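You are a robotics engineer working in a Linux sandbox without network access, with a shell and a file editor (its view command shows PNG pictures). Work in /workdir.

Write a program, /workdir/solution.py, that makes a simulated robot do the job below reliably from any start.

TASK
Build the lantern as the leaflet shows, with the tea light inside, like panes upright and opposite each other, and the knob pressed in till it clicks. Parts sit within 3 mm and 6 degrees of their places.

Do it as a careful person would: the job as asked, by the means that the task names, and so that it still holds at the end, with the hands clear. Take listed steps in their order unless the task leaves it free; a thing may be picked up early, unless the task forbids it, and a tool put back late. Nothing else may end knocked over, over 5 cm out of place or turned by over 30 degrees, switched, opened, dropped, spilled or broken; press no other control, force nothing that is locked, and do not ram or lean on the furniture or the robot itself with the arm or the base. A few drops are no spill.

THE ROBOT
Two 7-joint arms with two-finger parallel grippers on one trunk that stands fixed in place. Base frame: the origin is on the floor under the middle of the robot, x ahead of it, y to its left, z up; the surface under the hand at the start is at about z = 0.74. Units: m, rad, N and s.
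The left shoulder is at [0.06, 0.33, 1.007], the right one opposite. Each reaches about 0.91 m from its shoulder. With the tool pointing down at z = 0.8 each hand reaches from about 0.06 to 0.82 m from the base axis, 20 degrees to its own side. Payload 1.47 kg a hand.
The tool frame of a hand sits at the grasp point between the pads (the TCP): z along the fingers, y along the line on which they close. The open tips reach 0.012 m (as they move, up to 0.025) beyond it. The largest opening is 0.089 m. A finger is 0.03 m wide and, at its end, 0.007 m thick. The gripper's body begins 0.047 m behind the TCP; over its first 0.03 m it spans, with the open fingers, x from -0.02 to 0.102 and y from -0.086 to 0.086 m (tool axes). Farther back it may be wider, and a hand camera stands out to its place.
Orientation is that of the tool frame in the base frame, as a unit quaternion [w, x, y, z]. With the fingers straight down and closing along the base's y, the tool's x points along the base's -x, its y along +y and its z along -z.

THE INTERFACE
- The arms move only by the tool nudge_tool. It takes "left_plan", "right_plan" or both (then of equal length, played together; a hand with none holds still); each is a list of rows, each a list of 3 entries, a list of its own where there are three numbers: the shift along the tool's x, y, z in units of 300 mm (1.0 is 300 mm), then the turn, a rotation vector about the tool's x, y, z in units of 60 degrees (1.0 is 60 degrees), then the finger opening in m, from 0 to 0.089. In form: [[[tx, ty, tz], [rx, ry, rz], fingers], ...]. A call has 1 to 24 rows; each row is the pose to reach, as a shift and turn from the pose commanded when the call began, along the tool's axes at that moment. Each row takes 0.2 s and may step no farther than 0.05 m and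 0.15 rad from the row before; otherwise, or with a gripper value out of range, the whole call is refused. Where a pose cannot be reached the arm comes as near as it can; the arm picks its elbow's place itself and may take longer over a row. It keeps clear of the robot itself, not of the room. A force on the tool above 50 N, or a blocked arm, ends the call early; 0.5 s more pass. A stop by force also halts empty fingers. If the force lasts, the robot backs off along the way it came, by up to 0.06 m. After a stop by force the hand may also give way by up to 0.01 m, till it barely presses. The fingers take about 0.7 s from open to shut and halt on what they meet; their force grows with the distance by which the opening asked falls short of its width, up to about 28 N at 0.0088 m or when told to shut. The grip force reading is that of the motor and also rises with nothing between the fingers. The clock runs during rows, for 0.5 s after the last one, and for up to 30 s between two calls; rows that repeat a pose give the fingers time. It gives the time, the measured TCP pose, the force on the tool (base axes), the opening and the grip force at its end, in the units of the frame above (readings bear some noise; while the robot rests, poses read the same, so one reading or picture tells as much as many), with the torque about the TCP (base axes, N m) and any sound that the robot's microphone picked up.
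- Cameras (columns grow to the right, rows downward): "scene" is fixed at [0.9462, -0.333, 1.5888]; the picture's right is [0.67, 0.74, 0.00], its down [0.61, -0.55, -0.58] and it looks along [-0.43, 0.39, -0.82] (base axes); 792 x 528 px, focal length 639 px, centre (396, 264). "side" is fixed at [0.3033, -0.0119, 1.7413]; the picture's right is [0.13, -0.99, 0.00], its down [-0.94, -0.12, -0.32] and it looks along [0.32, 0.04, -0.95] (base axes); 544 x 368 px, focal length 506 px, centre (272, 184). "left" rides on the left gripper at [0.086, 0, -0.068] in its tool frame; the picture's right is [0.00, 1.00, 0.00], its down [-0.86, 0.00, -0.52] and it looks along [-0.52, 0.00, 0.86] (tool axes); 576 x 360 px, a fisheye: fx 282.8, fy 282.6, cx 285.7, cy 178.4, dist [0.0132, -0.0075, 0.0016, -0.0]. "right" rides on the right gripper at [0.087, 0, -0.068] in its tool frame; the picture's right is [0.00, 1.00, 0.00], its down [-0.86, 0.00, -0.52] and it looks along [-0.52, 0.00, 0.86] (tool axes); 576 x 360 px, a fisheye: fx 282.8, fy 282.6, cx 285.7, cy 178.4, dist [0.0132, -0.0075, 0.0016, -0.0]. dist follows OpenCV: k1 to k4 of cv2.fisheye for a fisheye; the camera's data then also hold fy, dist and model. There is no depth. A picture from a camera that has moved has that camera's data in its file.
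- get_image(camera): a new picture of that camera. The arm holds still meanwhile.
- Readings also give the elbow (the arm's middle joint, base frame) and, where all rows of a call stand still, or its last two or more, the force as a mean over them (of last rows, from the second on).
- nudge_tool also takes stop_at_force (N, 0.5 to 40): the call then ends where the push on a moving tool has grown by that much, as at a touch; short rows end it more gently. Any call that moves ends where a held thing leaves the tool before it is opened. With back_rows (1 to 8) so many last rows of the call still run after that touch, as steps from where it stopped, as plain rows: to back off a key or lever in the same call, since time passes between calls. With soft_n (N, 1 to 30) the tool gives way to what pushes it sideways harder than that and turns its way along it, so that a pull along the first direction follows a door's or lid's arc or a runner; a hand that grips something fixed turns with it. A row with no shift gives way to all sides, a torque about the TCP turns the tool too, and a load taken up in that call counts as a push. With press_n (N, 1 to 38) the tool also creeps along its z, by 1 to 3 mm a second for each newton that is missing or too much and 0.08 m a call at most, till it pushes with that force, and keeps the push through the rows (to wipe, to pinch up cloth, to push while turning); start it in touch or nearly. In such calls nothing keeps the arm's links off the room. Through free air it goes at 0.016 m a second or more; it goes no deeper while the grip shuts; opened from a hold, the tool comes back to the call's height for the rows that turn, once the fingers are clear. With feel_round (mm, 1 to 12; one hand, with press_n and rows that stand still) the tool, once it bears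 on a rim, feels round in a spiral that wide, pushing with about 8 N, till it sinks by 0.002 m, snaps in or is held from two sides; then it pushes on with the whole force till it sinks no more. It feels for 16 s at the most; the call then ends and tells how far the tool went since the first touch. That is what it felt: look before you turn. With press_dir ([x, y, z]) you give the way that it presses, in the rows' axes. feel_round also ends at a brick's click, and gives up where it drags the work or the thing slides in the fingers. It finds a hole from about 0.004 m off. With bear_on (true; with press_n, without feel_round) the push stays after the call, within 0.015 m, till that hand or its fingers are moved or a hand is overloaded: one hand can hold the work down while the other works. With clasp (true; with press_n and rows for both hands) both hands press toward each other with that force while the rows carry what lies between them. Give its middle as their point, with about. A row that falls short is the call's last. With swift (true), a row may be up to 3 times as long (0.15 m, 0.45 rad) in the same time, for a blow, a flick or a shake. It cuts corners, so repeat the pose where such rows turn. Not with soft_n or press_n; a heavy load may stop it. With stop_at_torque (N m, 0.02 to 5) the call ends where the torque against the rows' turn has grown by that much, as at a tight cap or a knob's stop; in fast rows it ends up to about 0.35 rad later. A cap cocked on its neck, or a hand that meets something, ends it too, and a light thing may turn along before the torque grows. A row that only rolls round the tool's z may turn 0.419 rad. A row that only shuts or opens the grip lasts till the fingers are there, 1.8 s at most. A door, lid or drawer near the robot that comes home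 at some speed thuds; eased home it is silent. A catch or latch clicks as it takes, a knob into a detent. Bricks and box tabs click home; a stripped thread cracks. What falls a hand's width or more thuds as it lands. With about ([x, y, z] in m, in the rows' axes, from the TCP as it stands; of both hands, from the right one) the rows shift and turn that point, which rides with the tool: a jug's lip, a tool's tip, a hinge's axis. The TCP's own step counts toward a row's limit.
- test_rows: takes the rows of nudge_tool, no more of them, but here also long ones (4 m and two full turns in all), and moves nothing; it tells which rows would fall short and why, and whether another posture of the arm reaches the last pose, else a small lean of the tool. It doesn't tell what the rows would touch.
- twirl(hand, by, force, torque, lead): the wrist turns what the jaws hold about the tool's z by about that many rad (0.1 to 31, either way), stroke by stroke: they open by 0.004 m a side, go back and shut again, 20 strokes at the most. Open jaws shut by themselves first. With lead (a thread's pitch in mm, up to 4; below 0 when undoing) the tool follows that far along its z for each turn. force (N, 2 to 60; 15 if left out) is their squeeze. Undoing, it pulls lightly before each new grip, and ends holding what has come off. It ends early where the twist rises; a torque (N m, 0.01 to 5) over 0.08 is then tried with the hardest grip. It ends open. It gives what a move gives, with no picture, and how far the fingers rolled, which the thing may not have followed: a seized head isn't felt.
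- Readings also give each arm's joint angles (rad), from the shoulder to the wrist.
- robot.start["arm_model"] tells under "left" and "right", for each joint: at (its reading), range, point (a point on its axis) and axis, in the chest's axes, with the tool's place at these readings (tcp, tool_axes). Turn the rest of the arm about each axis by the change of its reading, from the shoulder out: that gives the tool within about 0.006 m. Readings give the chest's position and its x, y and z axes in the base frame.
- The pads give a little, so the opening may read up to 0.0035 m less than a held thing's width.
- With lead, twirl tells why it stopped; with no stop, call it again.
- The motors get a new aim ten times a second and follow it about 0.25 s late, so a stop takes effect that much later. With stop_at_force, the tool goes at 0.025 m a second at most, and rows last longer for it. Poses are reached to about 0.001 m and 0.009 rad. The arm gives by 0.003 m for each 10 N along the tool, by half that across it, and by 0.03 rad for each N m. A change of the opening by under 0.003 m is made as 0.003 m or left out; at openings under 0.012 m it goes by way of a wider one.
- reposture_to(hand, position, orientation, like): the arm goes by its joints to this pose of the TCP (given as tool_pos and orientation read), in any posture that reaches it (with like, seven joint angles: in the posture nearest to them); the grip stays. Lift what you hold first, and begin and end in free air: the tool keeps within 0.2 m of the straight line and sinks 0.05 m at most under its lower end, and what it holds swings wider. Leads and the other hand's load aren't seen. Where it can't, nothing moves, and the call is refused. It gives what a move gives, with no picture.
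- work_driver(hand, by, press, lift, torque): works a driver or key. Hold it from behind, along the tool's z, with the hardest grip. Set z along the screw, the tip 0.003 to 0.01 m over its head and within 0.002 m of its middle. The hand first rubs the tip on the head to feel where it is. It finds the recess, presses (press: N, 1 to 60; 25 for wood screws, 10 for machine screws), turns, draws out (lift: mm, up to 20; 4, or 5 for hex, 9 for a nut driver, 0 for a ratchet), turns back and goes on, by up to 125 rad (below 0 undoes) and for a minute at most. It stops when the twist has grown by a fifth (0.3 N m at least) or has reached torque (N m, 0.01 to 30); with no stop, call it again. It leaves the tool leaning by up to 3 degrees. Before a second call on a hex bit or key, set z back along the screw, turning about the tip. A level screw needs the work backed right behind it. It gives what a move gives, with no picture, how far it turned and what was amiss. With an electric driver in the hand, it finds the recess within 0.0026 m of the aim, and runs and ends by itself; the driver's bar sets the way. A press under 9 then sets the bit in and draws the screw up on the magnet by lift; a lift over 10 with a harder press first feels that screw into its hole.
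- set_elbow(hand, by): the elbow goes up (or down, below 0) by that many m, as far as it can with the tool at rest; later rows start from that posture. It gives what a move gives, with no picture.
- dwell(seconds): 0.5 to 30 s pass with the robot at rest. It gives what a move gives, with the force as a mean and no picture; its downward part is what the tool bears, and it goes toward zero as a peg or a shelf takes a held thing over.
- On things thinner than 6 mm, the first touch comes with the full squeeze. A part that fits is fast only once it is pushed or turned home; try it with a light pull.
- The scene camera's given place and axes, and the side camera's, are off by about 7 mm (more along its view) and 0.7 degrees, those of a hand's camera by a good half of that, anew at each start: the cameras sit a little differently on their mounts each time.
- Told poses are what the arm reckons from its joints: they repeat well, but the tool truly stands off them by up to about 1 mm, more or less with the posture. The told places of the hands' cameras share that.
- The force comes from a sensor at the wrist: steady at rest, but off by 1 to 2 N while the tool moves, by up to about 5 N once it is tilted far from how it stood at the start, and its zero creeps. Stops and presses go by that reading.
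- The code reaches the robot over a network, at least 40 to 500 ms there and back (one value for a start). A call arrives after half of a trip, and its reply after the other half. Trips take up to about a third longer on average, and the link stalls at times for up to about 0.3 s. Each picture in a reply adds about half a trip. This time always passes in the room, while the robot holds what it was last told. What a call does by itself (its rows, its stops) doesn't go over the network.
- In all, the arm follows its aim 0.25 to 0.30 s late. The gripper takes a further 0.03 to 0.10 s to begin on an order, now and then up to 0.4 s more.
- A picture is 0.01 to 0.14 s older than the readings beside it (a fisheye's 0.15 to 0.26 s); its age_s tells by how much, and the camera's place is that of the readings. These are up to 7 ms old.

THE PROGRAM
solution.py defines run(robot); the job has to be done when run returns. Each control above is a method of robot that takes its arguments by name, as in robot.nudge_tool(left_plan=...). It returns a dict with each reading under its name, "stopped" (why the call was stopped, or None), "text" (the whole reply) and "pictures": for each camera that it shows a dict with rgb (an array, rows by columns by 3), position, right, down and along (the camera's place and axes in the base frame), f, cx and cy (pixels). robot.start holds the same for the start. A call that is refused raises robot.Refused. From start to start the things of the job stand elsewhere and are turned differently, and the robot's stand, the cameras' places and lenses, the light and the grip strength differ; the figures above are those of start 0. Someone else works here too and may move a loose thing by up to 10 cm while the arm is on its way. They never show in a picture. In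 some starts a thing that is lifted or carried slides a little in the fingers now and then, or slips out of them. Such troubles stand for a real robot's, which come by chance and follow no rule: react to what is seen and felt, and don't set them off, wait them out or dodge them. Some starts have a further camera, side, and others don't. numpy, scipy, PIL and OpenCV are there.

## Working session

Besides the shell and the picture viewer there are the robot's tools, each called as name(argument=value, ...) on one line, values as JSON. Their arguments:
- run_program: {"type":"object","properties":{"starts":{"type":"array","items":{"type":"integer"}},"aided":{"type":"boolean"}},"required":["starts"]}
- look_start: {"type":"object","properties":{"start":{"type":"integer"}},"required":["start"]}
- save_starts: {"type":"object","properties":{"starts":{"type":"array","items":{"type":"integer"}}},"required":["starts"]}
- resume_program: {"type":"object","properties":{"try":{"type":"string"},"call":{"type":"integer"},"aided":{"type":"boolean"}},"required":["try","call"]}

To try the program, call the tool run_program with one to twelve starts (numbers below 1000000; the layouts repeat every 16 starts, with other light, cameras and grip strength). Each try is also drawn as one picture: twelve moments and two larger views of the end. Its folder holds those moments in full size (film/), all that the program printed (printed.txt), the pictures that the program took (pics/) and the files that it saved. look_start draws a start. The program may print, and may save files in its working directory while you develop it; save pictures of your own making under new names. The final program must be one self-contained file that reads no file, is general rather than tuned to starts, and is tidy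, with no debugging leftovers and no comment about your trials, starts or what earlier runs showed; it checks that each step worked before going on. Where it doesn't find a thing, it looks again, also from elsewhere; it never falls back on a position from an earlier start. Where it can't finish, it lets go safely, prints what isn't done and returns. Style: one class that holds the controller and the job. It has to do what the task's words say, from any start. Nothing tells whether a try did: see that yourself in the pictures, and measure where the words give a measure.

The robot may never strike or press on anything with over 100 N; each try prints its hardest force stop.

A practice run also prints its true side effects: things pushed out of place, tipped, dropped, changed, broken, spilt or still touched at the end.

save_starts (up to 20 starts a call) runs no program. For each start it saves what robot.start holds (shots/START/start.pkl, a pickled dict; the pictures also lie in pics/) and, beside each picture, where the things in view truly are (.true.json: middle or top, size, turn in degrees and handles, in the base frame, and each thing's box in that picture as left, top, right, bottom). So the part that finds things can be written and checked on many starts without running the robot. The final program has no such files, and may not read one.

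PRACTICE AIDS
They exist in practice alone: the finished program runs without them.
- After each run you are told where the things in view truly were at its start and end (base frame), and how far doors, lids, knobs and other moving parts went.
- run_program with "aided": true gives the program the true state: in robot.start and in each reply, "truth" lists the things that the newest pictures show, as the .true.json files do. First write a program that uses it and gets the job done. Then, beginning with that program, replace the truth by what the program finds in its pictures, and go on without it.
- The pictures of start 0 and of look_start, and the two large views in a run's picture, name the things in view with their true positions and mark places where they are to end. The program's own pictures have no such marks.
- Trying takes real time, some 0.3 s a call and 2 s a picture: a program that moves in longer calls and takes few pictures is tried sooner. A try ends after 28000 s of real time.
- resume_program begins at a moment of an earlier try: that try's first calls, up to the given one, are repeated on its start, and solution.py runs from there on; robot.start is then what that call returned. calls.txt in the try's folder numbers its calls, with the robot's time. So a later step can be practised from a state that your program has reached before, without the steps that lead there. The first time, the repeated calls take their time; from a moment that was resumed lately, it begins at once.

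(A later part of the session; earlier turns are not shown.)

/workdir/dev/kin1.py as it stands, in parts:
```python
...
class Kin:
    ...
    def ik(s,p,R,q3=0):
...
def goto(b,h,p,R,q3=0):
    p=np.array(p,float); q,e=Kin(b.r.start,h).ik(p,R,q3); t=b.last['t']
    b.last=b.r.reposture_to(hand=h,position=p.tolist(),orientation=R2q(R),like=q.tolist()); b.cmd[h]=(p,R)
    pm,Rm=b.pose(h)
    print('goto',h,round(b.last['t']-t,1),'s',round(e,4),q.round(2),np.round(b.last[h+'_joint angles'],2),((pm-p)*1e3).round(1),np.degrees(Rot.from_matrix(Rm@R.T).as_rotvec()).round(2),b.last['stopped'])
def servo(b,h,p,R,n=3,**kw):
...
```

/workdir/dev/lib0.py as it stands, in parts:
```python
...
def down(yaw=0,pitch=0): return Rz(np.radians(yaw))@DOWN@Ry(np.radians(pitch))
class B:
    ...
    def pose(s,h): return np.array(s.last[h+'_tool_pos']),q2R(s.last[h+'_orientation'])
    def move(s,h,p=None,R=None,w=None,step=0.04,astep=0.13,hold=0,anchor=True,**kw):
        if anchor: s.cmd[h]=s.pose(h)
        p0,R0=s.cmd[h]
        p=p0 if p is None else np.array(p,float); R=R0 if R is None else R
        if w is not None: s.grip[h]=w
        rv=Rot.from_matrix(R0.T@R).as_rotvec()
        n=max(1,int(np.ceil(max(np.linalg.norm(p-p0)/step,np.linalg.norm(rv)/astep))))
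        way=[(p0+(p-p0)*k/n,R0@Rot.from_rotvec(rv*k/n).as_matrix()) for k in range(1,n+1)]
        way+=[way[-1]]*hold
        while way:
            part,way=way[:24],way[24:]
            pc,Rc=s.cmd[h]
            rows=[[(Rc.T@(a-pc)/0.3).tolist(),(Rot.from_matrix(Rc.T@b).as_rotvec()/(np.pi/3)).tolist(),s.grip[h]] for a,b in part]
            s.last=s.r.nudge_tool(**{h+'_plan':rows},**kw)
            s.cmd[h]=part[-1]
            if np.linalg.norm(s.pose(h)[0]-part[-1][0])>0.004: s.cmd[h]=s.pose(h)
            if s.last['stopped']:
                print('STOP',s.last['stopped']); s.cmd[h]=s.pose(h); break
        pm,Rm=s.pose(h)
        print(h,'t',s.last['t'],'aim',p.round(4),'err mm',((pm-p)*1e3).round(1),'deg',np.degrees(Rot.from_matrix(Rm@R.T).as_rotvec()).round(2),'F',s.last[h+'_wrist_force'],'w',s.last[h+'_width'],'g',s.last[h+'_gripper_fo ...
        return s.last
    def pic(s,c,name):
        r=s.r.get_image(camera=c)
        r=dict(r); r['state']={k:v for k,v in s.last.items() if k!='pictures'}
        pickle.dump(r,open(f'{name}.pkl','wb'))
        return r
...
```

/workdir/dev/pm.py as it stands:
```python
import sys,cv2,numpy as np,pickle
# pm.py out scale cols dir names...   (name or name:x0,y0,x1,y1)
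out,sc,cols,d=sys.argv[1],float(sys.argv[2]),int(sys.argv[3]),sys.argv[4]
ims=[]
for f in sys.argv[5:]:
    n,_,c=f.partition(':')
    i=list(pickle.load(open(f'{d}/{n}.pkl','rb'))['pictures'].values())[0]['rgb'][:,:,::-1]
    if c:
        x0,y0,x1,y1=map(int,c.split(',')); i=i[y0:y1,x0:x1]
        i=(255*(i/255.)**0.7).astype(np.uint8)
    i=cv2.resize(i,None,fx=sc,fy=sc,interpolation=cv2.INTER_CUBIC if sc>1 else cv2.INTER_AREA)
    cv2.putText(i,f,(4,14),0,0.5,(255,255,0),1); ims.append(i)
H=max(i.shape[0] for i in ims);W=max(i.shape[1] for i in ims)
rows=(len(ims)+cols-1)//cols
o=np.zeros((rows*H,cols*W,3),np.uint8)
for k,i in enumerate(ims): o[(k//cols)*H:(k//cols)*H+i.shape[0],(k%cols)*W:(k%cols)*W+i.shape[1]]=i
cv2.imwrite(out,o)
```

run_program(starts=[0], aided=true)

```text
start 0: the program ran to its end; ended at 98 s after 79 calls; force stops 0; side effects: none; picture: runs/004_start0/film.png
truly, at the start (base frame, m): lantern base middle [0.594, 0.035, 0.747], turned 102.0 degrees; grooved post middle [0.716, 0.367, 0.808], turned 87.0 degrees; grooved post middle [0.714, 0.315, 0.808], turned 177.0 degrees; grooved post middle [0.711, 0.263, 0.808], turned 87.0 degrees; grooved post middle [0.709, 0.211, 0.808], turned 177.0 degrees; battery tea light middle [0.479, 0.021, 0.76], turned -19.0 degrees; red star pane middle [0.639, -0.095, 0.797], turned 17.0 degrees; green tree pane middle [0.67, -0.191, 0.797], turned 17.0 degrees; red star pane middle [0.654, -0.143, 0.797], turned 17.0 degrees; green tree pane middle [0.685, -0.238, 0.797], turned 17.0 degrees; top frame middle [0.503, 0.368, 0.757], turned -52.0 degrees; lantern roof middle [0.436, -0.101, 0.76], turned 102.0 degrees; brass knob middle [0.751, 0.442, 0.747], turned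 65.0 degrees; frame rest middle [0.503, 0.368, 0.747], turned -52.0 degrees; post block middle [0.711, 0.263, 0.748], turned -93.0 degrees; pane block middle [0.662, -0.166, 0.751], turned -73.0 degrees
truly, at the end (base frame, m): lantern base middle [0.543, 0.155, 0.747], turned 101.0 degrees; grooved post middle [0.716, 0.367, 0.808], turned 87.0 degrees; grooved post middle [0.714, 0.315, 0.808], turned 177.0 degrees; grooved post middle [0.711, 0.263, 0.808], turned 87.0 degrees; grooved post middle [0.708, 0.212, 0.808], turned 177.0 degrees; battery tea light middle [0.479, 0.021, 0.76], turned -19.0 degrees; red star pane middle [0.639, -0.095, 0.797], turned 17.0 degrees; green tree pane middle [0.67, -0.191, 0.797], turned 17.0 degrees; red star pane middle [0.654, -0.143, 0.797], turned 17.0 degrees; green tree pane middle [0.685, -0.238, 0.797], turned 17.0 degrees; top frame middle [0.503, 0.368, 0.757], turned -52.0 degrees; lantern roof middle [0.436, -0.101, 0.76], turned 102.0 degrees; brass knob middle [0.751, 0.442, 0.747], turned 65.0 degrees; post block middle [0.711, 0.263, 0.748], turned -93.0 degrees; frame rest middle [0.503, 0.368, 0.747], turned -52.0 degrees; leaflet middle [0.89, 0.109, 0.873], turned -81.0 degrees
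 1.35  0.33  1.2  -2.56] [ 0.85  0.67 -0.44  1.35  0.29  1.19 -2.54] [ 0.3  0.2 -0.8] [ 0.    0.   -0.14] None
left t 80.7 aim [ 0.6009 -0.0019  0.9036] err mm [-0.  -0.1  0.2] deg [ 0.1   0.13 -0.14] F [0.2, 0.0, 0.2] w 0.0518 g 0.1
left t 82.0 aim [ 0.6009 -0.0019  0.7836] err mm [-0.1  0.4 -0. ] deg [ 0.1   0.13 -0.14] F [0.3, -0.2, -0.3] w 0.0518 g 0.0
STOP stopped in row 11 (left hand): the force on the tool changed by as much as was asked; the commanded pose now lies on the row's line, as far along as the tool got
left t 84.9 aim [ 0.6009 -0.0019  0.7586] err mm [-0.3 -0.6  9.1] deg [ 0.1   0.13 -0.14] F [-0.2, 0.0, 0.8] w 0.0518 g 0.4
   >> stopped in row 11 (left hand): the force on the tool changed by as much as was asked; the commanded pose now lies on the row's line, as far along as the tool got ["stopped in row 11 (left hand): the force on the tool changed by as much as was asked; the commanded pose now lies on the row's line, as far along as the tool got"]
[ 0.00735 -0.03684  0.0141 ]
left t 85.8 aim [ 0.6006 -0.0025  0.7697] err mm [ 0.4  1.1 -0.1] deg [0. 0. 0.] F [0.2, 0.3, -0.1] w 0.0518 g 0.0
left t 87.4 aim [ 0.6006 -0.0025  0.7697] err mm [0.1 0.9 0. ] deg [-0.11 -0.01  0.  ] F [-1.1, 0.2, 1.3] w 0.0464 g 27.7
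   >> None []
left t 89.2 aim [ 0.6007 -0.0016  0.8297] err mm [-0.4 -0.4 -0.3] deg [-0.11 -0.01  0.  ] F [0.2, -0.2, -1.3] w 0.0464 g 27.3
left t 91.6 aim [0.5503 0.118  0.8294] err mm [0.6 0.  0.3] deg [ 0.01 -0.11  0.  ] F [0.0, 0.3, -1.2] w 0.0464 g 27.1
left t 92.8 aim [0.5509 0.118  0.7797] err mm [-0.3  0.7 -0.6] deg [-0.01  0.11  0.11] F [-0.2, 0.0, -1.0] w 0.0464 g 27.5
STOP stopped in row 8 (left hand): the force on the tool changed by as much as was asked; the commanded pose now lies on the row's line, as far along as the tool got
left t 95.1 aim [0.5506 0.1187 0.7591] err mm [-0.3 -0.6 10.4] deg [ 0.13 -0.1  -0.11] F [0.6, 0.2, -0.6] w 0.0464 g 27.6
   >> stopped in row 8 (left hand): the force on the tool changed by as much as was asked; the commanded pose now lies on the row's line, as far along as the tool got ["stopped in row 8 (left hand): the force on the tool changed by as much as was asked; the commanded pose now lies on the row's line, as far along as the tool got"]
-0.000200000000000089
left t 96.3 aim [0.5503 0.1181 0.7695] err mm [-0.1  0.1  0.1] deg [0. 0. 0.] F [0.2, -0.1, 0.3] w 0.05 g 0.1
left t 97.8 aim [0.5502 0.1182 0.9196] err mm [0.3 0.  0.1] deg [-0.11 -0.01  0.  ] F [-0.3, 0.0, 0.0] w 0.05 g 0.1
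```

```bash
cd /workdir; d=$(ls -d runs/* | tail -1); sed -e 's/  */ /g' $d/printed.txt | cut -c1-230 | head -90
```

```text
goto right 5.1 s 0.0 [-0.2 -0.45 0. 2.23 -0. 1.36 1.37] [-0.18 -0.45 -0.02 2.24 -0.01 1.35 1.38] [-0.4 -0.2 0.1] [-0. -0.16 0. ] None
goto left 2.3 s 0.0 [ 0.18 0.72 0. 1.13 0. 1.3 -1.44] [ 0.17 0.72 0.01 1.13 -0. 1.3 -1.44] [ 0.1 -0.1 -0.6] [-0.24 0.09 0.41] None
left t 9.2 aim [0.7078 0.2116 0.93 ] err mm [ 0.1 0.2 -0.1] deg [-0.16 0. -0.08] F [0.2, 0.2, 0.1] w 0.0338 g 0.0
left t 10.4 aim [0.7078 0.2116 0.856 ] err mm [-0.4 0.1 0.3] deg [-0.16 0. -0.08] F [0.5, -0.1, 0.1] w 0.0338 g 0.1
left t 11.3 aim [0.7082 0.2115 0.8557] err mm [-0.5 0.1 0.2] deg [-0.32 0.01 -0.16] F [0.1, 0.0, 0.1] w 0.0338 g 0.0
 servo [-0.1 0. -0.1] [-0.16 0. -0.08]
left t 12.2 aim [0.7083 0.2115 0.8558] err mm [ 0.3 -0.6 -0.1] deg [ 0.16 -0. -0.24] F [0.1, 0.0, 0.2] w 0.0338 g 0.1
 servo [ 0.8 -0.7 -0.3] [ 0.49 -0.01 -0.08]
left t 13.2 aim [0.7085 0.2115 0.8558] err mm [ 0.1 -0.3 -0.1] deg [ 0.24 0.08 -0.24] F [0.4, 0.1, 0.2] w 0.0338 g 0.0
 [0.7086 0.2112 0.8557]
left t 14.0 aim [0.7087 0.2115 0.8558] err mm [-0.1 -0.3 -0.1] deg [ 0.24 0.08 -0.24] F [0.1, 0.1, 0.1] w 0.0338 g 0.1
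 [0.7086 0.2112 0.8557]
left t 14.9 aim [0.7089 0.2115 0.8558] err mm [-0.3 -0.3 -0.1] deg [ 0.24 0.08 -0.24] F [0.1, 0.0, 0.2] w 0.0338 g 0.0
 [0.7086 0.2112 0.8557]
left t 15.7 aim [0.7091 0.2115 0.8558] err mm [-0.5 -0.3 -0.1] deg [ 0.24 0.08 -0.24] F [0.1, 0.0, 0.1] w 0.0338 g 0.1
 [0.7086 0.2112 0.8557]
left t 16.6 aim [0.7089 0.2115 0.8558] err mm [-0.3 -0.3 -0.1] deg [ 0.16 -0. -0.24] F [0.3, -0.1, 0.2] w 0.0338 g 0.0
 [0.7086 0.2112 0.8557]
left t 17.4 aim [0.7087 0.2115 0.8558] err mm [-0.1 -0.3 -0.1] deg [ 0.24 0.08 -0.24] F [0.3, 0.2, 0.1] w 0.0338 g 0.1
 [0.7086 0.2112 0.8557]
left t 18.3 aim [0.7085 0.2115 0.8558] err mm [ 0.1 -0.3 -0.1] deg [ 0.24 0.08 -0.24] F [0.2, 0.1, 0.0] w 0.0338 g 0.0
 [0.7086 0.2112 0.8557]
left t 19.1 aim [0.7083 0.2115 0.8558] err mm [ 0.3 -0.3 -0.1] deg [ 0.24 0.08 -0.24] F [0.3, 0.1, 0.2] w 0.0338 g 0.0
 [0.7086 0.2112 0.8557]
left t 20.4 aim [0.7083 0.2115 0.8558] err mm [ 0.4 -0.3 -0.1] deg [ 0.16 -0. -0.24] F [0.4, 0.0, 0.1] w 0.018 g 27.9
 >> None []
left t 21.8 aim [0.7078 0.2116 0.876 ] err mm [ 0.4 -0.2 0.5] deg [ 0.16 -0. -0.24] F [0.2, 0.0, 0.2] w 0.018 g 28.1
left t 24.0 aim [0.6478 0.1816 0.956 ] err mm [ 0. 0.1 -0.4] deg [ 0.24 0.08 -0.24] F [0.2, -0.1, 0.3] w 0.018 g 28.0
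goto right 2.8 s 0.0 [0.58 0.23 0. 2.24 1.73 0.33 1.06] [0.5 0.23 0.08 2.24 1.73 0.31 1.05] [-0.4 0.2 -0.1] [ 0. 0.1 -0.23] None
goto right 3.1 s 0.0 [-0.2 -0.45 0. 2.23 -0. 1.36 1.37] [-0.2 -0.45 -0. 2.24 -0. 1.36 1.37] [-0.6 -1.1 0.4] [-0.08 -0.08 -0.16] None
goto left 2.1 s 0.0 [ 0.41 0.54 0. 1.45 0. 1.15 -0.95] [ 0.38 0.54 0.04 1.45 -0.02 1.15 -0.94] [-0.3 -0. 0.3] [ 0.02 -0.16 -0.19] None
OFF [0, 0]
left t 33.2 aim [0.6256 0.0841 0.8676] err mm [-0. 0.7 0.2] deg [ 0.02 -0.16 0.22] F [0.3, 0.2, -0.2] w 0.018 g 28.2
left t 34.0 aim [0.6257 0.0835 0.8644] err mm [0.8 0.6 0.1] deg [-0.05 0.48 0.44] F [0.1, 0.1, 0.0] w 0.018 g 28.4
 servo [ 0.9 -0. -0.1] [-0.07 0.64 0.22]
left t 34.9 aim [0.6248 0.0835 0.8645] err mm [0.3 0.3 0.2] deg [-0.03 0.32 0.17] F [0.1, 0.2, 0.1] w 0.018 g 28.0
 servo [-0.5 -0.3 0.1] [ 0.02 -0.16 -0.26]
STOP stopped in row 8 (left hand): the force on the tool changed by as much as was asked; the commanded pose now lies on the row's line, as far along as the tool got
left t 37.5 aim [0.6248 0.0835 0.8505] err mm [0.6 0.4 3.4] deg [0.13 0.34 0.17] F [0.0, 0.2, 0.6] w 0.018 g 27.7
 >> stopped in row 8 (left hand): the force on the tool changed by as much as was asked; the commanded pose now lies on the row's line, as far along as the tool got ["stopped in row 8 (left hand): the force on the tool changed by 
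 z [-0.00023468 -0.00023189 -0.0107 ] [0.05, 0.0, 0.01]
left t 38.6 aim [0.6254 0.0839 0.8689] err mm [-0.4 0.1 -1.1] deg [-0.16 -0.02 -0. ] F [0.2, -0.1, -0.4] w 0.018 g 27.8
OFF [0.001, 0]
left t 39.4 aim [0.6258 0.0832 0.8676] err mm [0.1 0. 0.7] deg [ 0.02 -0.16 -0.26] F [0.0, 0.0, 0.1] w 0.018 g 27.9
left t 40.3 aim [0.6258 0.0831 0.8639] err mm [0.1 0.2 1.2] deg [ 0.11 -0.23 -0.05] F [0.1, -0.1, 0.4] w 0.018 g 28.2
 servo [0.1 0.1 0.5] [ 0.09 -0.07 0.22]
left t 41.1 aim [0.6257 0.083 0.8634] err mm [0.2 0.3 1.6] deg [ 0.19 -0.31 0.17] F [0.1, -0.1, 0.5] w 0.018 g 27.7
 servo [0.1 0.1 0.4] [ 0.09 -0.07 0.22]
STOP stopped in row 5 (left hand): the force on the tool changed by as much as was asked; the commanded pose now lies on the row's line, as far along as the tool got
left t 42.8 aim [0.6257 0.083 0.8494] err mm [-0.1 0.4 11.3] deg [ 0.19 -0.31 0.17] F [-0.3, 0.1, 0.3] w 0.018 g 27.3
 >> stopped in row 5 (left hand): the force on the tool changed by as much as was asked; the commanded pose now lies on the row's line, as far along as the tool got ["stopped in row 5 (left hand): the force on the tool changed by 
 z [-0.00024191 0.0002464 -0.0039 ] [0.02, 0.03, 0.01]
left t 43.8 aim [0.6256 0.0834 0.8757] err mm [ 0.2 -0.1 -1.1] deg [0.07 0.09 0. ] F [0.1, 0.0, 0.1] w 0.018 g 28.0
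OFF [0.002, 0]
left t 44.6 aim [0.626 0.0822 0.8676] err mm [ 0.2 -0.4 1.7] deg [-0.36 0.29 -0.26] F [0.0, 0.0, 0.1] w 0.018 g 28.2
left t 45.8 aim [0.6259 0.0826 0.8629] err mm [ 0. -0.8 1.3] deg [-0.34 0.13 -0.05] F [0.1, 0.1, 0.0] w 0.018 g 27.5
 servo [-0.1 -0.4 -0.4] [ 0.02 -0.16 0.22]
left t 46.7 aim [0.626 0.0829 0.8633] err mm [ 0.8 -0.2 1.6] deg [-0.32 -0.03 -0.24] F [0.0, 0.1, 0.2] w 0.018 g 28.3
 servo [0.8 0.5 0.3] [ 0.02 -0.16 -0.19]
STOP stopped in row 5 (left hand): the force on the tool changed by as much as was asked; the commanded pose now lies on the row's line, as far along as the tool got
left t 48.3 aim [0.626 0.0829 0.8493] err mm [-0.2 -0.1 11.6] deg [-0.03 0.32 -0.24] F [-0.2, 0.0, 0.4] w 0.018 g 27.7
 >> stopped in row 5 (left hand): the force on the tool changed by as much as was asked; the commanded pose now lies on the row's line, as far along as the tool got ["stopped in row 5 (left hand): the force on the tool changed by 
 z [-0.00024913 0.00062469 -0.0037 ] [0.05, 0.02, 0.01]
left t 49.3 aim [0.6258 0.0828 0.8759] err mm [ 0.2 -0.5 -0.3] deg [0. 0. 0.] F [-0.1, 0.0, -0.2] w 0.018 g 28.4
OFF [0, 0.0015]
left t 50.2 aim [0.6242 0.0838 0.8676] err mm [-0.5 0.4 1. ] deg [-0.13 -0.34 -0.19] F [-0.1, -0.2, -0.1] w 0.018 g 27.0
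left t 51.0 aim [0.6246 0.0834 0.8636] err mm [ 0.2 -0. 0.7] deg [-0.25 -0.68 0.19] F [0.3, 0.2, 0.2] w 0.018 g 28.3
 servo [ 0.6 -0.4 -0.3] [-0.13 -0.34 0.38]
left t 51.9 aim [0.624 0.0839 0.8639] err mm [-0.1 0.2 -0. ] deg [-0.45 -0.37 -0. ] F [0.1, -0.2, 0.1] w 0.018 g 28.0
 servo [-0.3 0.3 -0.7] [-0.19 0.31 -0.19]
STOP stopped in row 8 (left hand): the force on the tool changed by as much as was asked; the commanded pose now lies on the row's line, as far along as the tool got
left t 54.4 aim [0.624 0.0839 0.8499] err mm [-0.3 0. 3.9] deg [-0.38 -0.28 -0. ] F [0.3, 0.6, 0.7] w 0.018 g 28.1
 >> stopped in row 8 (left hand): the force on the tool changed by as much as was asked; the commanded pose now lies on the row's line, as far along as the tool got ["stopped in row 8 (left hand): the force on the tool changed by 
 z [-4.67238637e-04 7.89495355e-05 -1.08000000e-02] [-0.01, 0.02, 0.01]
left t 55.4 aim [0.6237 0.0839 0.8688] err mm [-0.2 -0.4 -0.7] deg [ 0.07 0.09 -0. ] F [0.3, -0.2, -0.1] w 0.018 g 28.5
OFF [0, 0.0025]
left t 56.2 aim [0.6232 0.0836 0.8676] err mm [ 0.4 0.9 -0.3] deg [ 0.16 0.02 -0.19] F [0.2, -0.5, -0.3] w 0.018 g 27.7
left t 57.1 aim [0.6228 0.0827 0.8649] err mm [0.3 0.6 0.5] deg [ 0.03 -0.32 0.19] F [0.4, 0.2, -0.2] w 0.018 g 27.9
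 servo [-0.1 -0.3 0.8] [-0.13 -0.34 0.38]
left t 57.9 aim [0.6229 0.083 0.8641] err mm [0.6 0.1 0.3] deg [ 0.19 -0.31 -0. ] F [0.4, -0.3, 0.3] w 0.018 g 27.7
 servo [ 0.3 -0.5 -0.2] [ 0.16 0.02 -0.19]
STOP stopped in row 8 (left hand): the force on the tool changed by as much as was asked; the commanded pose now lies on the row's line, as far along as the tool got
left t 60.5 aim [0.6229 0.083 0.8501] err mm [0.4 0.1 3.6] deg [ 0.19 -0.31 -0. ] F [0.1, -0.1, 0.5] w 0.018 g 27.4
 >> stopped in row 8 (left hand): the force on the tool changed by as much as was asked; the commanded pose now lies on the row's line, as far along as the tool got ["stopped in row 8 (left hand): the force on the tool changed by 
 z [ 0.00011105 -0.00051382 -0.0109 ] [0.03, 0.02, 0.01]
left t 62.3 aim [0.6233 0.0831 0.8687] err mm [ 0.5 -0.2 -0.9] deg [0. 0. 0.] F [0.5, -0.1, -0.1] w 0.018 g 27.7
left t 63.9 aim [0.6256 0.0841 1.0036] err mm [-0.1 0.7 0.1] deg [0. 0. 0.] F [0.3, -0.1, -0.2] w 0.018 g 28.3
left t 65.6 aim [0.7078 0.2116 0.99 ] err mm [ 0. -0.2 -0.3] deg [-0.07 0.25 0.08] F [0.5, 0.1, -0.5] w 0.018 g 27.9
left t 67.7 aim [0.7078 0.2116 0.871 ] err mm [ 0.1 -0.2 1.1] deg [0. 0. 0.16] F [0.3, 0.0, -0.3] w 0.018 g 27.3
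left t 68.5 aim [0.7077 0.2118 0.8669] err mm [ 0.3 -0.1 0.7] deg [-0.07 0.25 -0.24] F [0.1, 0.0, 0.2] w 0.018 g 27.7
```

```bash
cd /workdir; python3 dev/pm.py view/a.png 1 3 runs/004_start0 pre grip hover in10_0 side blift
cat dev/lib0.py dev/kin1.py > solution.py; cat >> solution.py <<'E'
def path(b,h,way,**kw):
    pc,Rc=b.cmd[h]
    rows=[[(Rc.T@(a-pc)/0.3).tolist(),(Rot.from_matrix(Rc.T@r).as_rotvec()/(np.pi/3)).tolist(),b.grip[h]] for a,r in way]
    b.last=b.r.nudge_tool(**{h+'_plan':rows},**kw); b.cmd[h]=way[-1]
def rep(b,h,tag):
    p,R=b.cmd[h]; pm,Rm=b.pose(h)
    print(tag,((pm-p)*1e3).round(1),np.degrees(Rot.from_matrix(Rm@R.T).as_rotvec()).round(2),'tip',((pm+Rm[:,2]*0.11-p-R[:,2]*0.11)*1e3).round(1)[:2],b.last[h+'_joint angles'])
def run(robot):
    b=B(robot); h='left'
    goto(b,'right',[0.4,-0.4,1.05],down(90))
    R=down(87); p=np.array([0.52,0.05,0.95])
    goto(b,h,p,R); rep(b,h,'start')
    for k in range(1,13):
        path(b,h,[(p-[0,0,0.0007*k],R)]); rep(b,h,f'z{k}')
    p=b.cmd[h][0]
    for k in range(1,11):
        path(b,h,[(p+[0.0004*k,0,0],R)]); rep(b,h,f'x{k}')
    for k in range(2):
        b.last=robot.dwell(seconds=2); rep(b,h,'dwell')
    for k in range(5):
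        path(b,h,[(p+[0.003,0.003,0.01],Rot.from_rotvec([0.015,0.015,0.015]).as_matrix()@R),(p+[0,0,0.007],R),(p+[0,0,0.003],R),(p,R),(p,R)]); rep(b,h,f'pat{k}')
    for k in range(4):
        way=[(p+(-0.8)**i*np.array([0.002,0.002,0.002]),Rot.from_rotvec((-0.8)**i*np.array([0.015,0.015,0.015])).as_matrix()@R) for i in range(12) for _ in (0,1)][1:]+[(p,R)]
        path(b,h,way); rep(b,h,f'dith{k}')
    for k in range(3):
        path(b,h,[(p+[0,0,0.01],R)]*2)
        path(b,h,[(p+[0,0,0.01-0.0005*i],R) for i in range(1,21)]); rep(b,h,f'slow{k}')
    for k in range(3):
        path(b,h,[(p+[0,0,0.01],R)]*2)
        path(b,h,[(p,R)],stop_at_force=3); rep(b,h,f'saf{k}')
E
```

```text
(no output)
```

run_program(starts=[1])

```text
start 1: the program ran to its end; ended at 97 s after 47 calls; force stops 0; side effects: none; picture: runs/005_start1/film.png
truly, at the start (base frame, m): lantern base middle [0.512, 0.087, 0.747], turned -13.0 degrees; grooved post middle [0.678, 0.413, 0.808], turned 85.0 degrees; grooved post middle [0.674, 0.361, 0.808], turned 175.0 degrees; grooved post middle [0.669, 0.309, 0.808], turned 85.0 degrees; grooved post middle [0.665, 0.257, 0.808], turned 175.0 degrees; battery tea light middle [0.446, 0.269, 0.76], turned 112.0 degrees; red star pane middle [0.707, 0.071, 0.797], turned 1.0 degrees; green tree pane middle [0.709, -0.029, 0.797], turned 1.0 degrees; red star pane middle [0.708, 0.021, 0.797], turned 1.0 degrees; green tree pane middle [0.71, -0.079, 0.797], turned 1.0 degrees; top frame middle [0.47, 0.463, 0.757], turned -86.0 degrees; lantern roof middle [0.619, -0.177, 0.76], turned -176.0 degrees; brass knob middle [0.605, 0.238, 0.747], turned -53.0 degrees; frame rest middle [0.47, 0.463, 0.747], turned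 -86.0 degrees
truly, at the end (base frame, m): lantern base middle [0.512, 0.087, 0.747], turned -13.0 degrees; grooved post middle [0.678, 0.413, 0.808], turned 85.0 degrees; grooved post middle [0.674, 0.361, 0.808], turned 175.0 degrees; grooved post middle [0.669, 0.309, 0.808], turned 85.0 degrees; grooved post middle [0.665, 0.257, 0.808], turned 175.0 degrees; battery tea light middle [0.446, 0.269, 0.76], turned 112.0 degrees; red star pane middle [0.707, 0.071, 0.797], turned 1.0 degrees; green tree pane middle [0.709, -0.029, 0.797], turned 1.0 degrees; red star pane middle [0.708, 0.021, 0.797], turned 1.0 degrees; green tree pane middle [0.71, -0.079, 0.797], turned 1.0 degrees; top frame middle [0.47, 0.463, 0.757], turned -86.0 degrees; lantern roof middle [0.619, -0.177, 0.76], turned -176.0 degrees; brass knob middle [0.605, 0.238, 0.747], turned -53.0 degrees; pane block middle [0.709, -0.002, 0.751], turned -89.0 degrees; post block middle [0.67, 0.309, 0.748], turned -95.0 degrees; leaflet middle [0.92, 0.1, 0.873], turned -98.0 degrees
 [0.503, 0.255, 0.049, 1.794, -0.017, 1.096, -1.061]
x5 [0.5 0.1 0.4] [0.33 0.15 0.25] tip [0.2 0.7] [0.503, 0.258, 0.049, 1.789, -0.017, 1.098, -1.061]
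x6 [0.  0.1 0.4] [ 0.32 -0.01  0.25] tip [0.  0.7] [0.503, 0.257, 0.049, 1.789, -0.017, 1.098, -1.061]
x7 [-0.4  0.1  0.4] [ 0.32 -0.01  0.25] tip [-0.4  0.7] [0.503, 0.257, 0.049, 1.789, -0.017, 1.098, -1.061]
x8 [ 0.1 -0.4  0.3] [ 0.32 -0.01  0.25] tip [0.1 0.2] [0.503, 0.26, 0.049, 1.785, -0.017, 1.1, -1.061]
x9 [-0.3 -0.4  0.3] [ 0.32 -0.01  0.25] tip [-0.3  0.2] [0.503, 0.26, 0.049, 1.785, -0.017, 1.1, -1.061]
x10 [-0.7 -0.4  0.3] [ 0.32 -0.01  0.25] tip [-0.7  0.2] [0.503, 0.26, 0.049, 1.785, -0.017, 1.1, -1.061]
dwell [0.6 0.1 0.3] [ 0.32 -0.01  0.25] tip [0.6 0.7] [0.501, 0.264, 0.049, 1.78, -0.017, 1.1, -1.063]
dwell [0.6 0.  0.3] [ 0.32 -0.01  0.25] tip [0.6 0.6] [0.501, 0.264, 0.049, 1.78, -0.017, 1.1, -1.063]
pat0 [ 0.1 -0.4  0. ] [0.33 0.15 0.  ] tip [-0.2  0.2] [0.501, 0.253, 0.052, 1.796, -0.019, 1.098, -1.063]
pat1 [ 0.1 -0.1 -0.1] [ 0.32 -0.01  0.  ] tip [0.1 0.5] [0.499, 0.253, 0.054, 1.799, -0.019, 1.094, -1.063]
pat2 [ 0.1 -0.4  0.2] [ 0.24 -0.09  0.  ] tip [0.3 0.1] [0.499, 0.251, 0.056, 1.799, -0.021, 1.093, -1.061]
pat3 [-0.4  0.  -0.2] [ 0.16 -0.17  0.08] tip [-0.1  0.3] [0.497, 0.246, 0.058, 1.806, -0.021, 1.087, -1.059]
pat4 [ 0.5 -0.4 -0.2] [ 0.32 -0.01  0.  ] tip [0.5 0.2] [0.496, 0.253, 0.059, 1.798, -0.021, 1.094, -1.061]
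dith0 [ 0.1 -0.3  0.3] [-0.   -0.16 -0.08] tip [ 0.4 -0.3] [0.49, 0.248, 0.063, 1.803, -0.017, 1.089, -1.065]
dith1 [-0.5 -0.6 -0.3] [-0.   -0.16 -0.32] tip [-0.2 -0.6] [0.489, 0.246, 0.066, 1.808, -0.019, 1.086, -1.066]
dith2 [-0.4 -0.4 -0.3] [-0.   -0.16  0.25] tip [-0.1 -0.4] [0.487, 0.248, 0.068, 1.806, -0.021, 1.086, -1.058]
dith3 [-0.1 -0.5 -0.3] [0. 0. 0.] tip [-0.1 -0.5] [0.483, 0.251, 0.072, 1.801, -0.019, 1.091, -1.063]
slow0 [ 0.  -0.3 -0.4] [0.   0.16 0.  ] tip [-0.3 -0.3] [0.482, 0.251, 0.073, 1.801, -0.021, 1.091, -1.061]
slow1 [-0.2 -0.2 -0.1] [0.   0.16 0.  ] tip [-0.5 -0.2] [0.48, 0.251, 0.075, 1.801, -0.021, 1.091, -1.061]
slow2 [ 0.1 -0.2 -0.3] [0.   0.16 0.  ] tip [-0.2 -0.2] [0.478, 0.25, 0.077, 1.801, -0.021, 1.091, -1.061]
saf0 [ 0.  -0.2 -0.3] [0.   0.16 0.  ] tip [-0.3 -0.2] [0.476, 0.251, 0.079, 1.801, -0.021, 1.091, -1.061]
saf1 [ 0.  -0.2 -0.1] [0.   0.16 0.  ] tip [-0.3 -0.2] [0.475, 0.25, 0.08, 1.801, -0.023, 1.093, -1.061]
saf2 [ 0.2  0.  -0.7] [0.   0.16 0.  ] tip [-0.1  0. ] [0.473, 0.251, 0.082, 1.801, -0.023, 1.091, -1.061]
```

```bash
cd /workdir; d=$(ls -d runs/* | tail -1); sed -e 's/  */ /g' $d/printed.txt | cut -c1-230 | head -34
```

```text
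goto right 5.2 s 0.0 [-0.2 -0.45 0. 2.23 0. 1.36 1.37] [-0.21 -0.45 0. 2.23 0. 1.35 1.36] [ 0.2 -0.1 0. ] [ 0.08 -0.08 0. ] None
goto left 4.7 s 0.0 [ 0.55 0.24 0. 1.79 0. 1.11 -1.08] [ 0.5 0.24 0.05 1.78 -0.02 1.12 -1.06] [-0.2 -0.5 0.2] [0.33 0.15 0.08] None
start [-0.2 -0.5 0.2] [0.33 0.15 0.08] tip [-0.5 0.1] [0.504, 0.244, 0.049, 1.784, -0.017, 1.117, -1.061]
z1 [ 0.1 -0.1 -0.4] [0.33 0.15 0.25] tip [-0.2 0.5] [0.504, 0.246, 0.049, 1.785, -0.017, 1.115, -1.059]
z2 [ 0.1 -0.1 0.4] [ 0.32 -0.01 0.25] tip [0.1 0.5] [0.504, 0.246, 0.049, 1.785, -0.017, 1.114, -1.059]
z3 [0.2 0.1 0. ] [0.33 0.15 0.25] tip [-0.1 0.7] [0.504, 0.246, 0.049, 1.787, -0.017, 1.112, -1.059]
z4 [ 0.1 -0.4 -0.2] [ 0.32 -0.01 0.25] tip [0.1 0.2] [0.504, 0.246, 0.049, 1.789, -0.017, 1.108, -1.059]
z5 [ 0.1 -0.4 0.6] [ 0.32 -0.01 0.25] tip [0.1 0.2] [0.504, 0.246, 0.049, 1.789, -0.017, 1.108, -1.059]
z6 [ 0.1 -0.2 0.2] [ 0.32 -0.01 0.25] tip [0.1 0.4] [0.504, 0.248, 0.049, 1.791, -0.017, 1.107, -1.059]
z7 [ 0.2 -0.4 0. ] [ 0.32 -0.01 0.25] tip [0.2 0.2] [0.504, 0.248, 0.049, 1.792, -0.017, 1.103, -1.059]
z8 [ 0.2 -0.1 -0.4] [ 0.32 -0.01 0.25] tip [0.2 0.5] [0.504, 0.25, 0.049, 1.794, -0.017, 1.101, -1.059]
z9 [0.1 0. 0.3] [ 0.32 -0.01 0.25] tip [0.1 0.6] [0.504, 0.25, 0.049, 1.794, -0.017, 1.101, -1.059]
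z10 [ 0.2 0. -0.2] [ 0.32 -0.01 0.25] tip [0.2 0.6] [0.504, 0.25, 0.049, 1.796, -0.017, 1.098, -1.059]
z11 [ 0. 0. -0.4] [ 0.32 -0.01 0.25] tip [0. 0.6] [0.504, 0.251, 0.049, 1.798, -0.017, 1.096, -1.059]
z12 [ 0. -0.1 0.3] [ 0.32 -0.01 0.25] tip [0. 0.5] [0.504, 0.251, 0.049, 1.798, -0.017, 1.096, -1.059]
x1 [-0.4 -0.1 0.3] [ 0.32 -0.01 0.25] tip [-0.4 0.5] [0.504, 0.251, 0.049, 1.798, -0.017, 1.096, -1.059]
x2 [ 0.2 -0.4 0.1] [0.33 0.15 0.25] tip [-0.1 0.2] [0.504, 0.255, 0.049, 1.794, -0.017, 1.096, -1.059]
x3 [-0.1 -0.4 0.2] [ 0.32 -0.01 0.25] tip [-0.1 0.2] [0.504, 0.255, 0.049, 1.794, -0.017, 1.096, -1.059]
x4 [-0.2 0. 0.4] [ 0.32 -0.01 0.25] tip [-0.2 0.6] [0.503, 0.255, 0.049, 1.794, -0.017, 1.096, -1.061]
x5 [0.5 0.1 0.4] [0.33 0.15 0.25] tip [0.2 0.7] [0.503, 0.258, 0.049, 1.789, -0.017, 1.098, -1.061]
x6 [0. 0.1 0.4] [ 0.32 -0.01 0.25] tip [0. 0.7] [0.503, 0.257, 0.049, 1.789, -0.017, 1.098, -1.061]
x7 [-0.4 0.1 0.4] [ 0.32 -0.01 0.25] tip [-0.4 0.7] [0.503, 0.257, 0.049, 1.789, -0.017, 1.098, -1.061]
x8 [ 0.1 -0.4 0.3] [ 0.32 -0.01 0.25] tip [0.1 0.2] [0.503, 0.26, 0.049, 1.785, -0.017, 1.1, -1.061]
x9 [-0.3 -0.4 0.3] [ 0.32 -0.01 0.25] tip [-0.3 0.2] [0.503, 0.26, 0.049, 1.785, -0.017, 1.1, -1.061]
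x10 [-0.7 -0.4 0.3] [ 0.32 -0.01 0.25] tip [-0.7 0.2] [0.503, 0.26, 0.049, 1.785, -0.017, 1.1, -1.061]
dwell [0.6 0.1 0.3] [ 0.32 -0.01 0.25] tip [0.6 0.7] [0.501, 0.264, 0.049, 1.78, -0.017, 1.1, -1.063]
dwell [0.6 0. 0.3] [ 0.32 -0.01 0.25] tip [0.6 0.6] [0.501, 0.264, 0.049, 1.78, -0.017, 1.1, -1.063]
pat0 [ 0.1 -0.4 0. ] [0.33 0.15 0. ] tip [-0.2 0.2] [0.501, 0.253, 0.052, 1.796, -0.019, 1.098, -1.063]
pat1 [ 0.1 -0.1 -0.1] [ 0.32 -0.01 0. ] tip [0.1 0.5] [0.499, 0.253, 0.054, 1.799, -0.019, 1.094, -1.063]
pat2 [ 0.1 -0.4 0.2] [ 0.24 -0.09 0. ] tip [0.3 0.1] [0.499, 0.251, 0.056, 1.799, -0.021, 1.093, -1.061]
pat3 [-0.4 0. -0.2] [ 0.16 -0.17 0.08] tip [-0.1 0.3] [0.497, 0.246, 0.058, 1.806, -0.021, 1.087, -1.059]
pat4 [ 0.5 -0.4 -0.2] [ 0.32 -0.01 0. ] tip [0.5 0.2] [0.496, 0.253, 0.059, 1.798, -0.021, 1.094, -1.061]
dith0 [ 0.1 -0.3 0.3] [-0. -0.16 -0.08] tip [ 0.4 -0.3] [0.49, 0.248, 0.063, 1.803, -0.017, 1.089, -1.065]
dith1 [-0.5 -0.6 -0.3] [-0. -0.16 -0.32] tip [-0.2 -0.6] [0.489, 0.246, 0.066, 1.808, -0.019, 1.086, -1.066]
```

View /workdir/view/a.png

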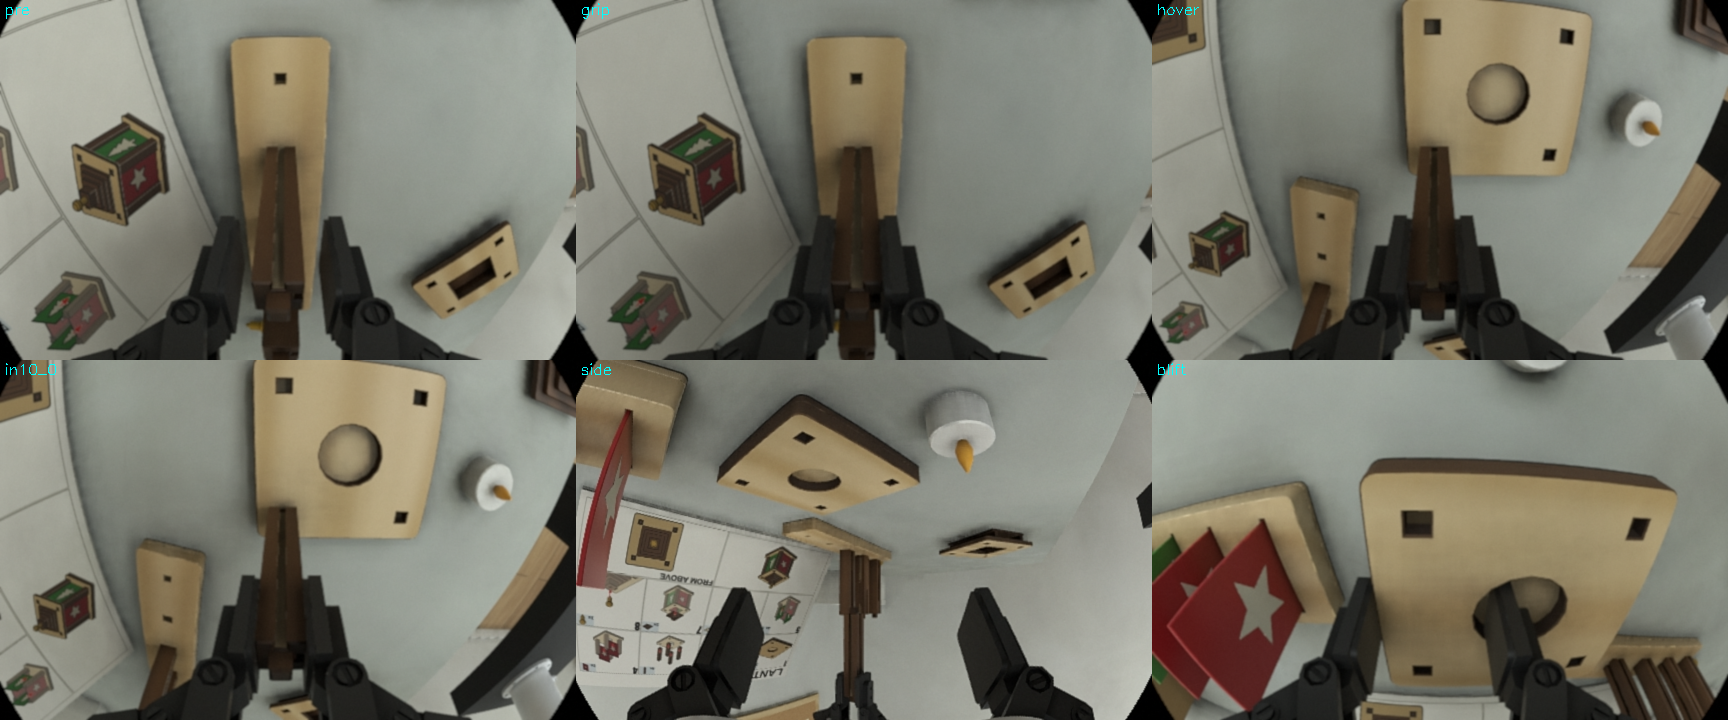

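```bash
cd /workdir; cat dev/lib0.py dev/kin1.py | sed -e "s/^        print(h,'t'/        if 0: print(h,'t'/" -e "s/^    print('goto'/    if b.last['stopped']: print('goto'/" > solution.py; cat >> solution.py <<'E'
def tryto(b,h,p,R):
    for q3 in (0,0.7,-0.7):
        q,e=Kin(b.r.start,h).ik(np.array(p,float),R,q3)
        if e<1e-3 and abs(q[6])<2.95:
            try: goto(b,h,p,R,q3); return True
            except b.r.Refused as x: print('refused',h,np.round(p,2),x); return False
    return False
def run(robot):
    b=B(robot); T=robot.start['truth']; pickle.dump(T,open('truth.pkl','wb'))
    def th(n): return [t for t in T if n in t['name']]
    park={'left':([0.35,0.55,1.08],down(-90)),'right':([0.35,-0.55,1.08],down(90))}
    for h in park: tryto(b,h,*park[h])
    base=np.array(th('base')[0]['centre'])+[0,0,0.007]
    for h,sg in(('left',1),('right',-1)):
        b.move(h,w=0.0)
        for k,(y,yaw) in enumerate([(0.55,-90),(0.30,-90),(0.36,90),(0.10,90)]):
            if tryto(b,h,[0.58,sg*y,1.06],down(sg*yaw)): b.pic(h,f's{h}{k}')
        az=np.degrees(np.arctan2(base[1]-sg*0.33,base[0]-0.06))
        for k,(yaw,pitch,d) in enumerate([(40,0,0.3),(40,-20,0.24),(110,0,0.23),(180,20,0.26),(180,0,0.23),(-110,0,0.26),(-40,0,0.23)]):
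            R=down(az+yaw,pitch); along=R@np.array([-0.33,0,0.944]); p=base-along*d-R@[0.0865,0,-0.068]
            if tryto(b,h,p,R): b.pic(h,f'c{h}{k}')
        b.move(h,b.pose(h)[0]+[-0.05,0,0.08])
        tryto(b,h,*park[h])
    held={}
    for h,sg,n,w,z in(('left',1,'post',0.036,0.856),('right',-1,'pane',0.028,0.853)):
        t=min([t for t in th(n) if 'block' not in t['name']],key=lambda t:np.hypot(t['centre'][0]-0.06,t['centre'][1]-sg*0.33))
        p=np.array(t['centre'][:2]+[z])
        for yaw in ((t['yaw']+180,t['yaw']) if n=='pane' else (t['yaw'],t['yaw']+90)):
            R=down(yaw)
            if tryto(b,h,p+[0,0,0.075],R): break
        else: continue
        b.move(h,w=w,hold=2,anchor=False); b.pic(h,f'pre{h}'); b.move(h,p,R,anchor=False,step=0.02); b.move(h,w=0,anchor=False); b.pic(h,f'grip{h}')
        b.move(h,p+[0,0,0.03],step=0.01); b.move(h,p+[-0.08,0,0.16]); prev=None
        for k in range(7):
            r=b.pic(h,f'car{h}{k}'); pm,Rm=b.pose(h)
            o=min([u for u in r['truth'] if u['name']==t['name']] or [t],key=lambda u:np.linalg.norm(u['centre']-pm))
            print(h,k,'t',b.last['t'],(Rm.T@(o['centre']-pm)*1e3).round(0),o['tilt'],round(o['yaw']-np.degrees(np.arctan2(-Rm[1,0],-Rm[0,0])))%90,'w',b.last[h+'_width'],b.last['stopped'])
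            if k%2==0: b.move(h,[0.5,sg*0.15,1.02],step=0.03)
            elif k==3: tryto(b,h,[0.55,sg*0.4,1.02],down(180))
            else: b.move(h,[0.55,sg*0.4,1.02],step=0.03)
        tryto(b,h,[0.45,sg*0.45,1.05],down(180))
E
```

```text
(no output)
```

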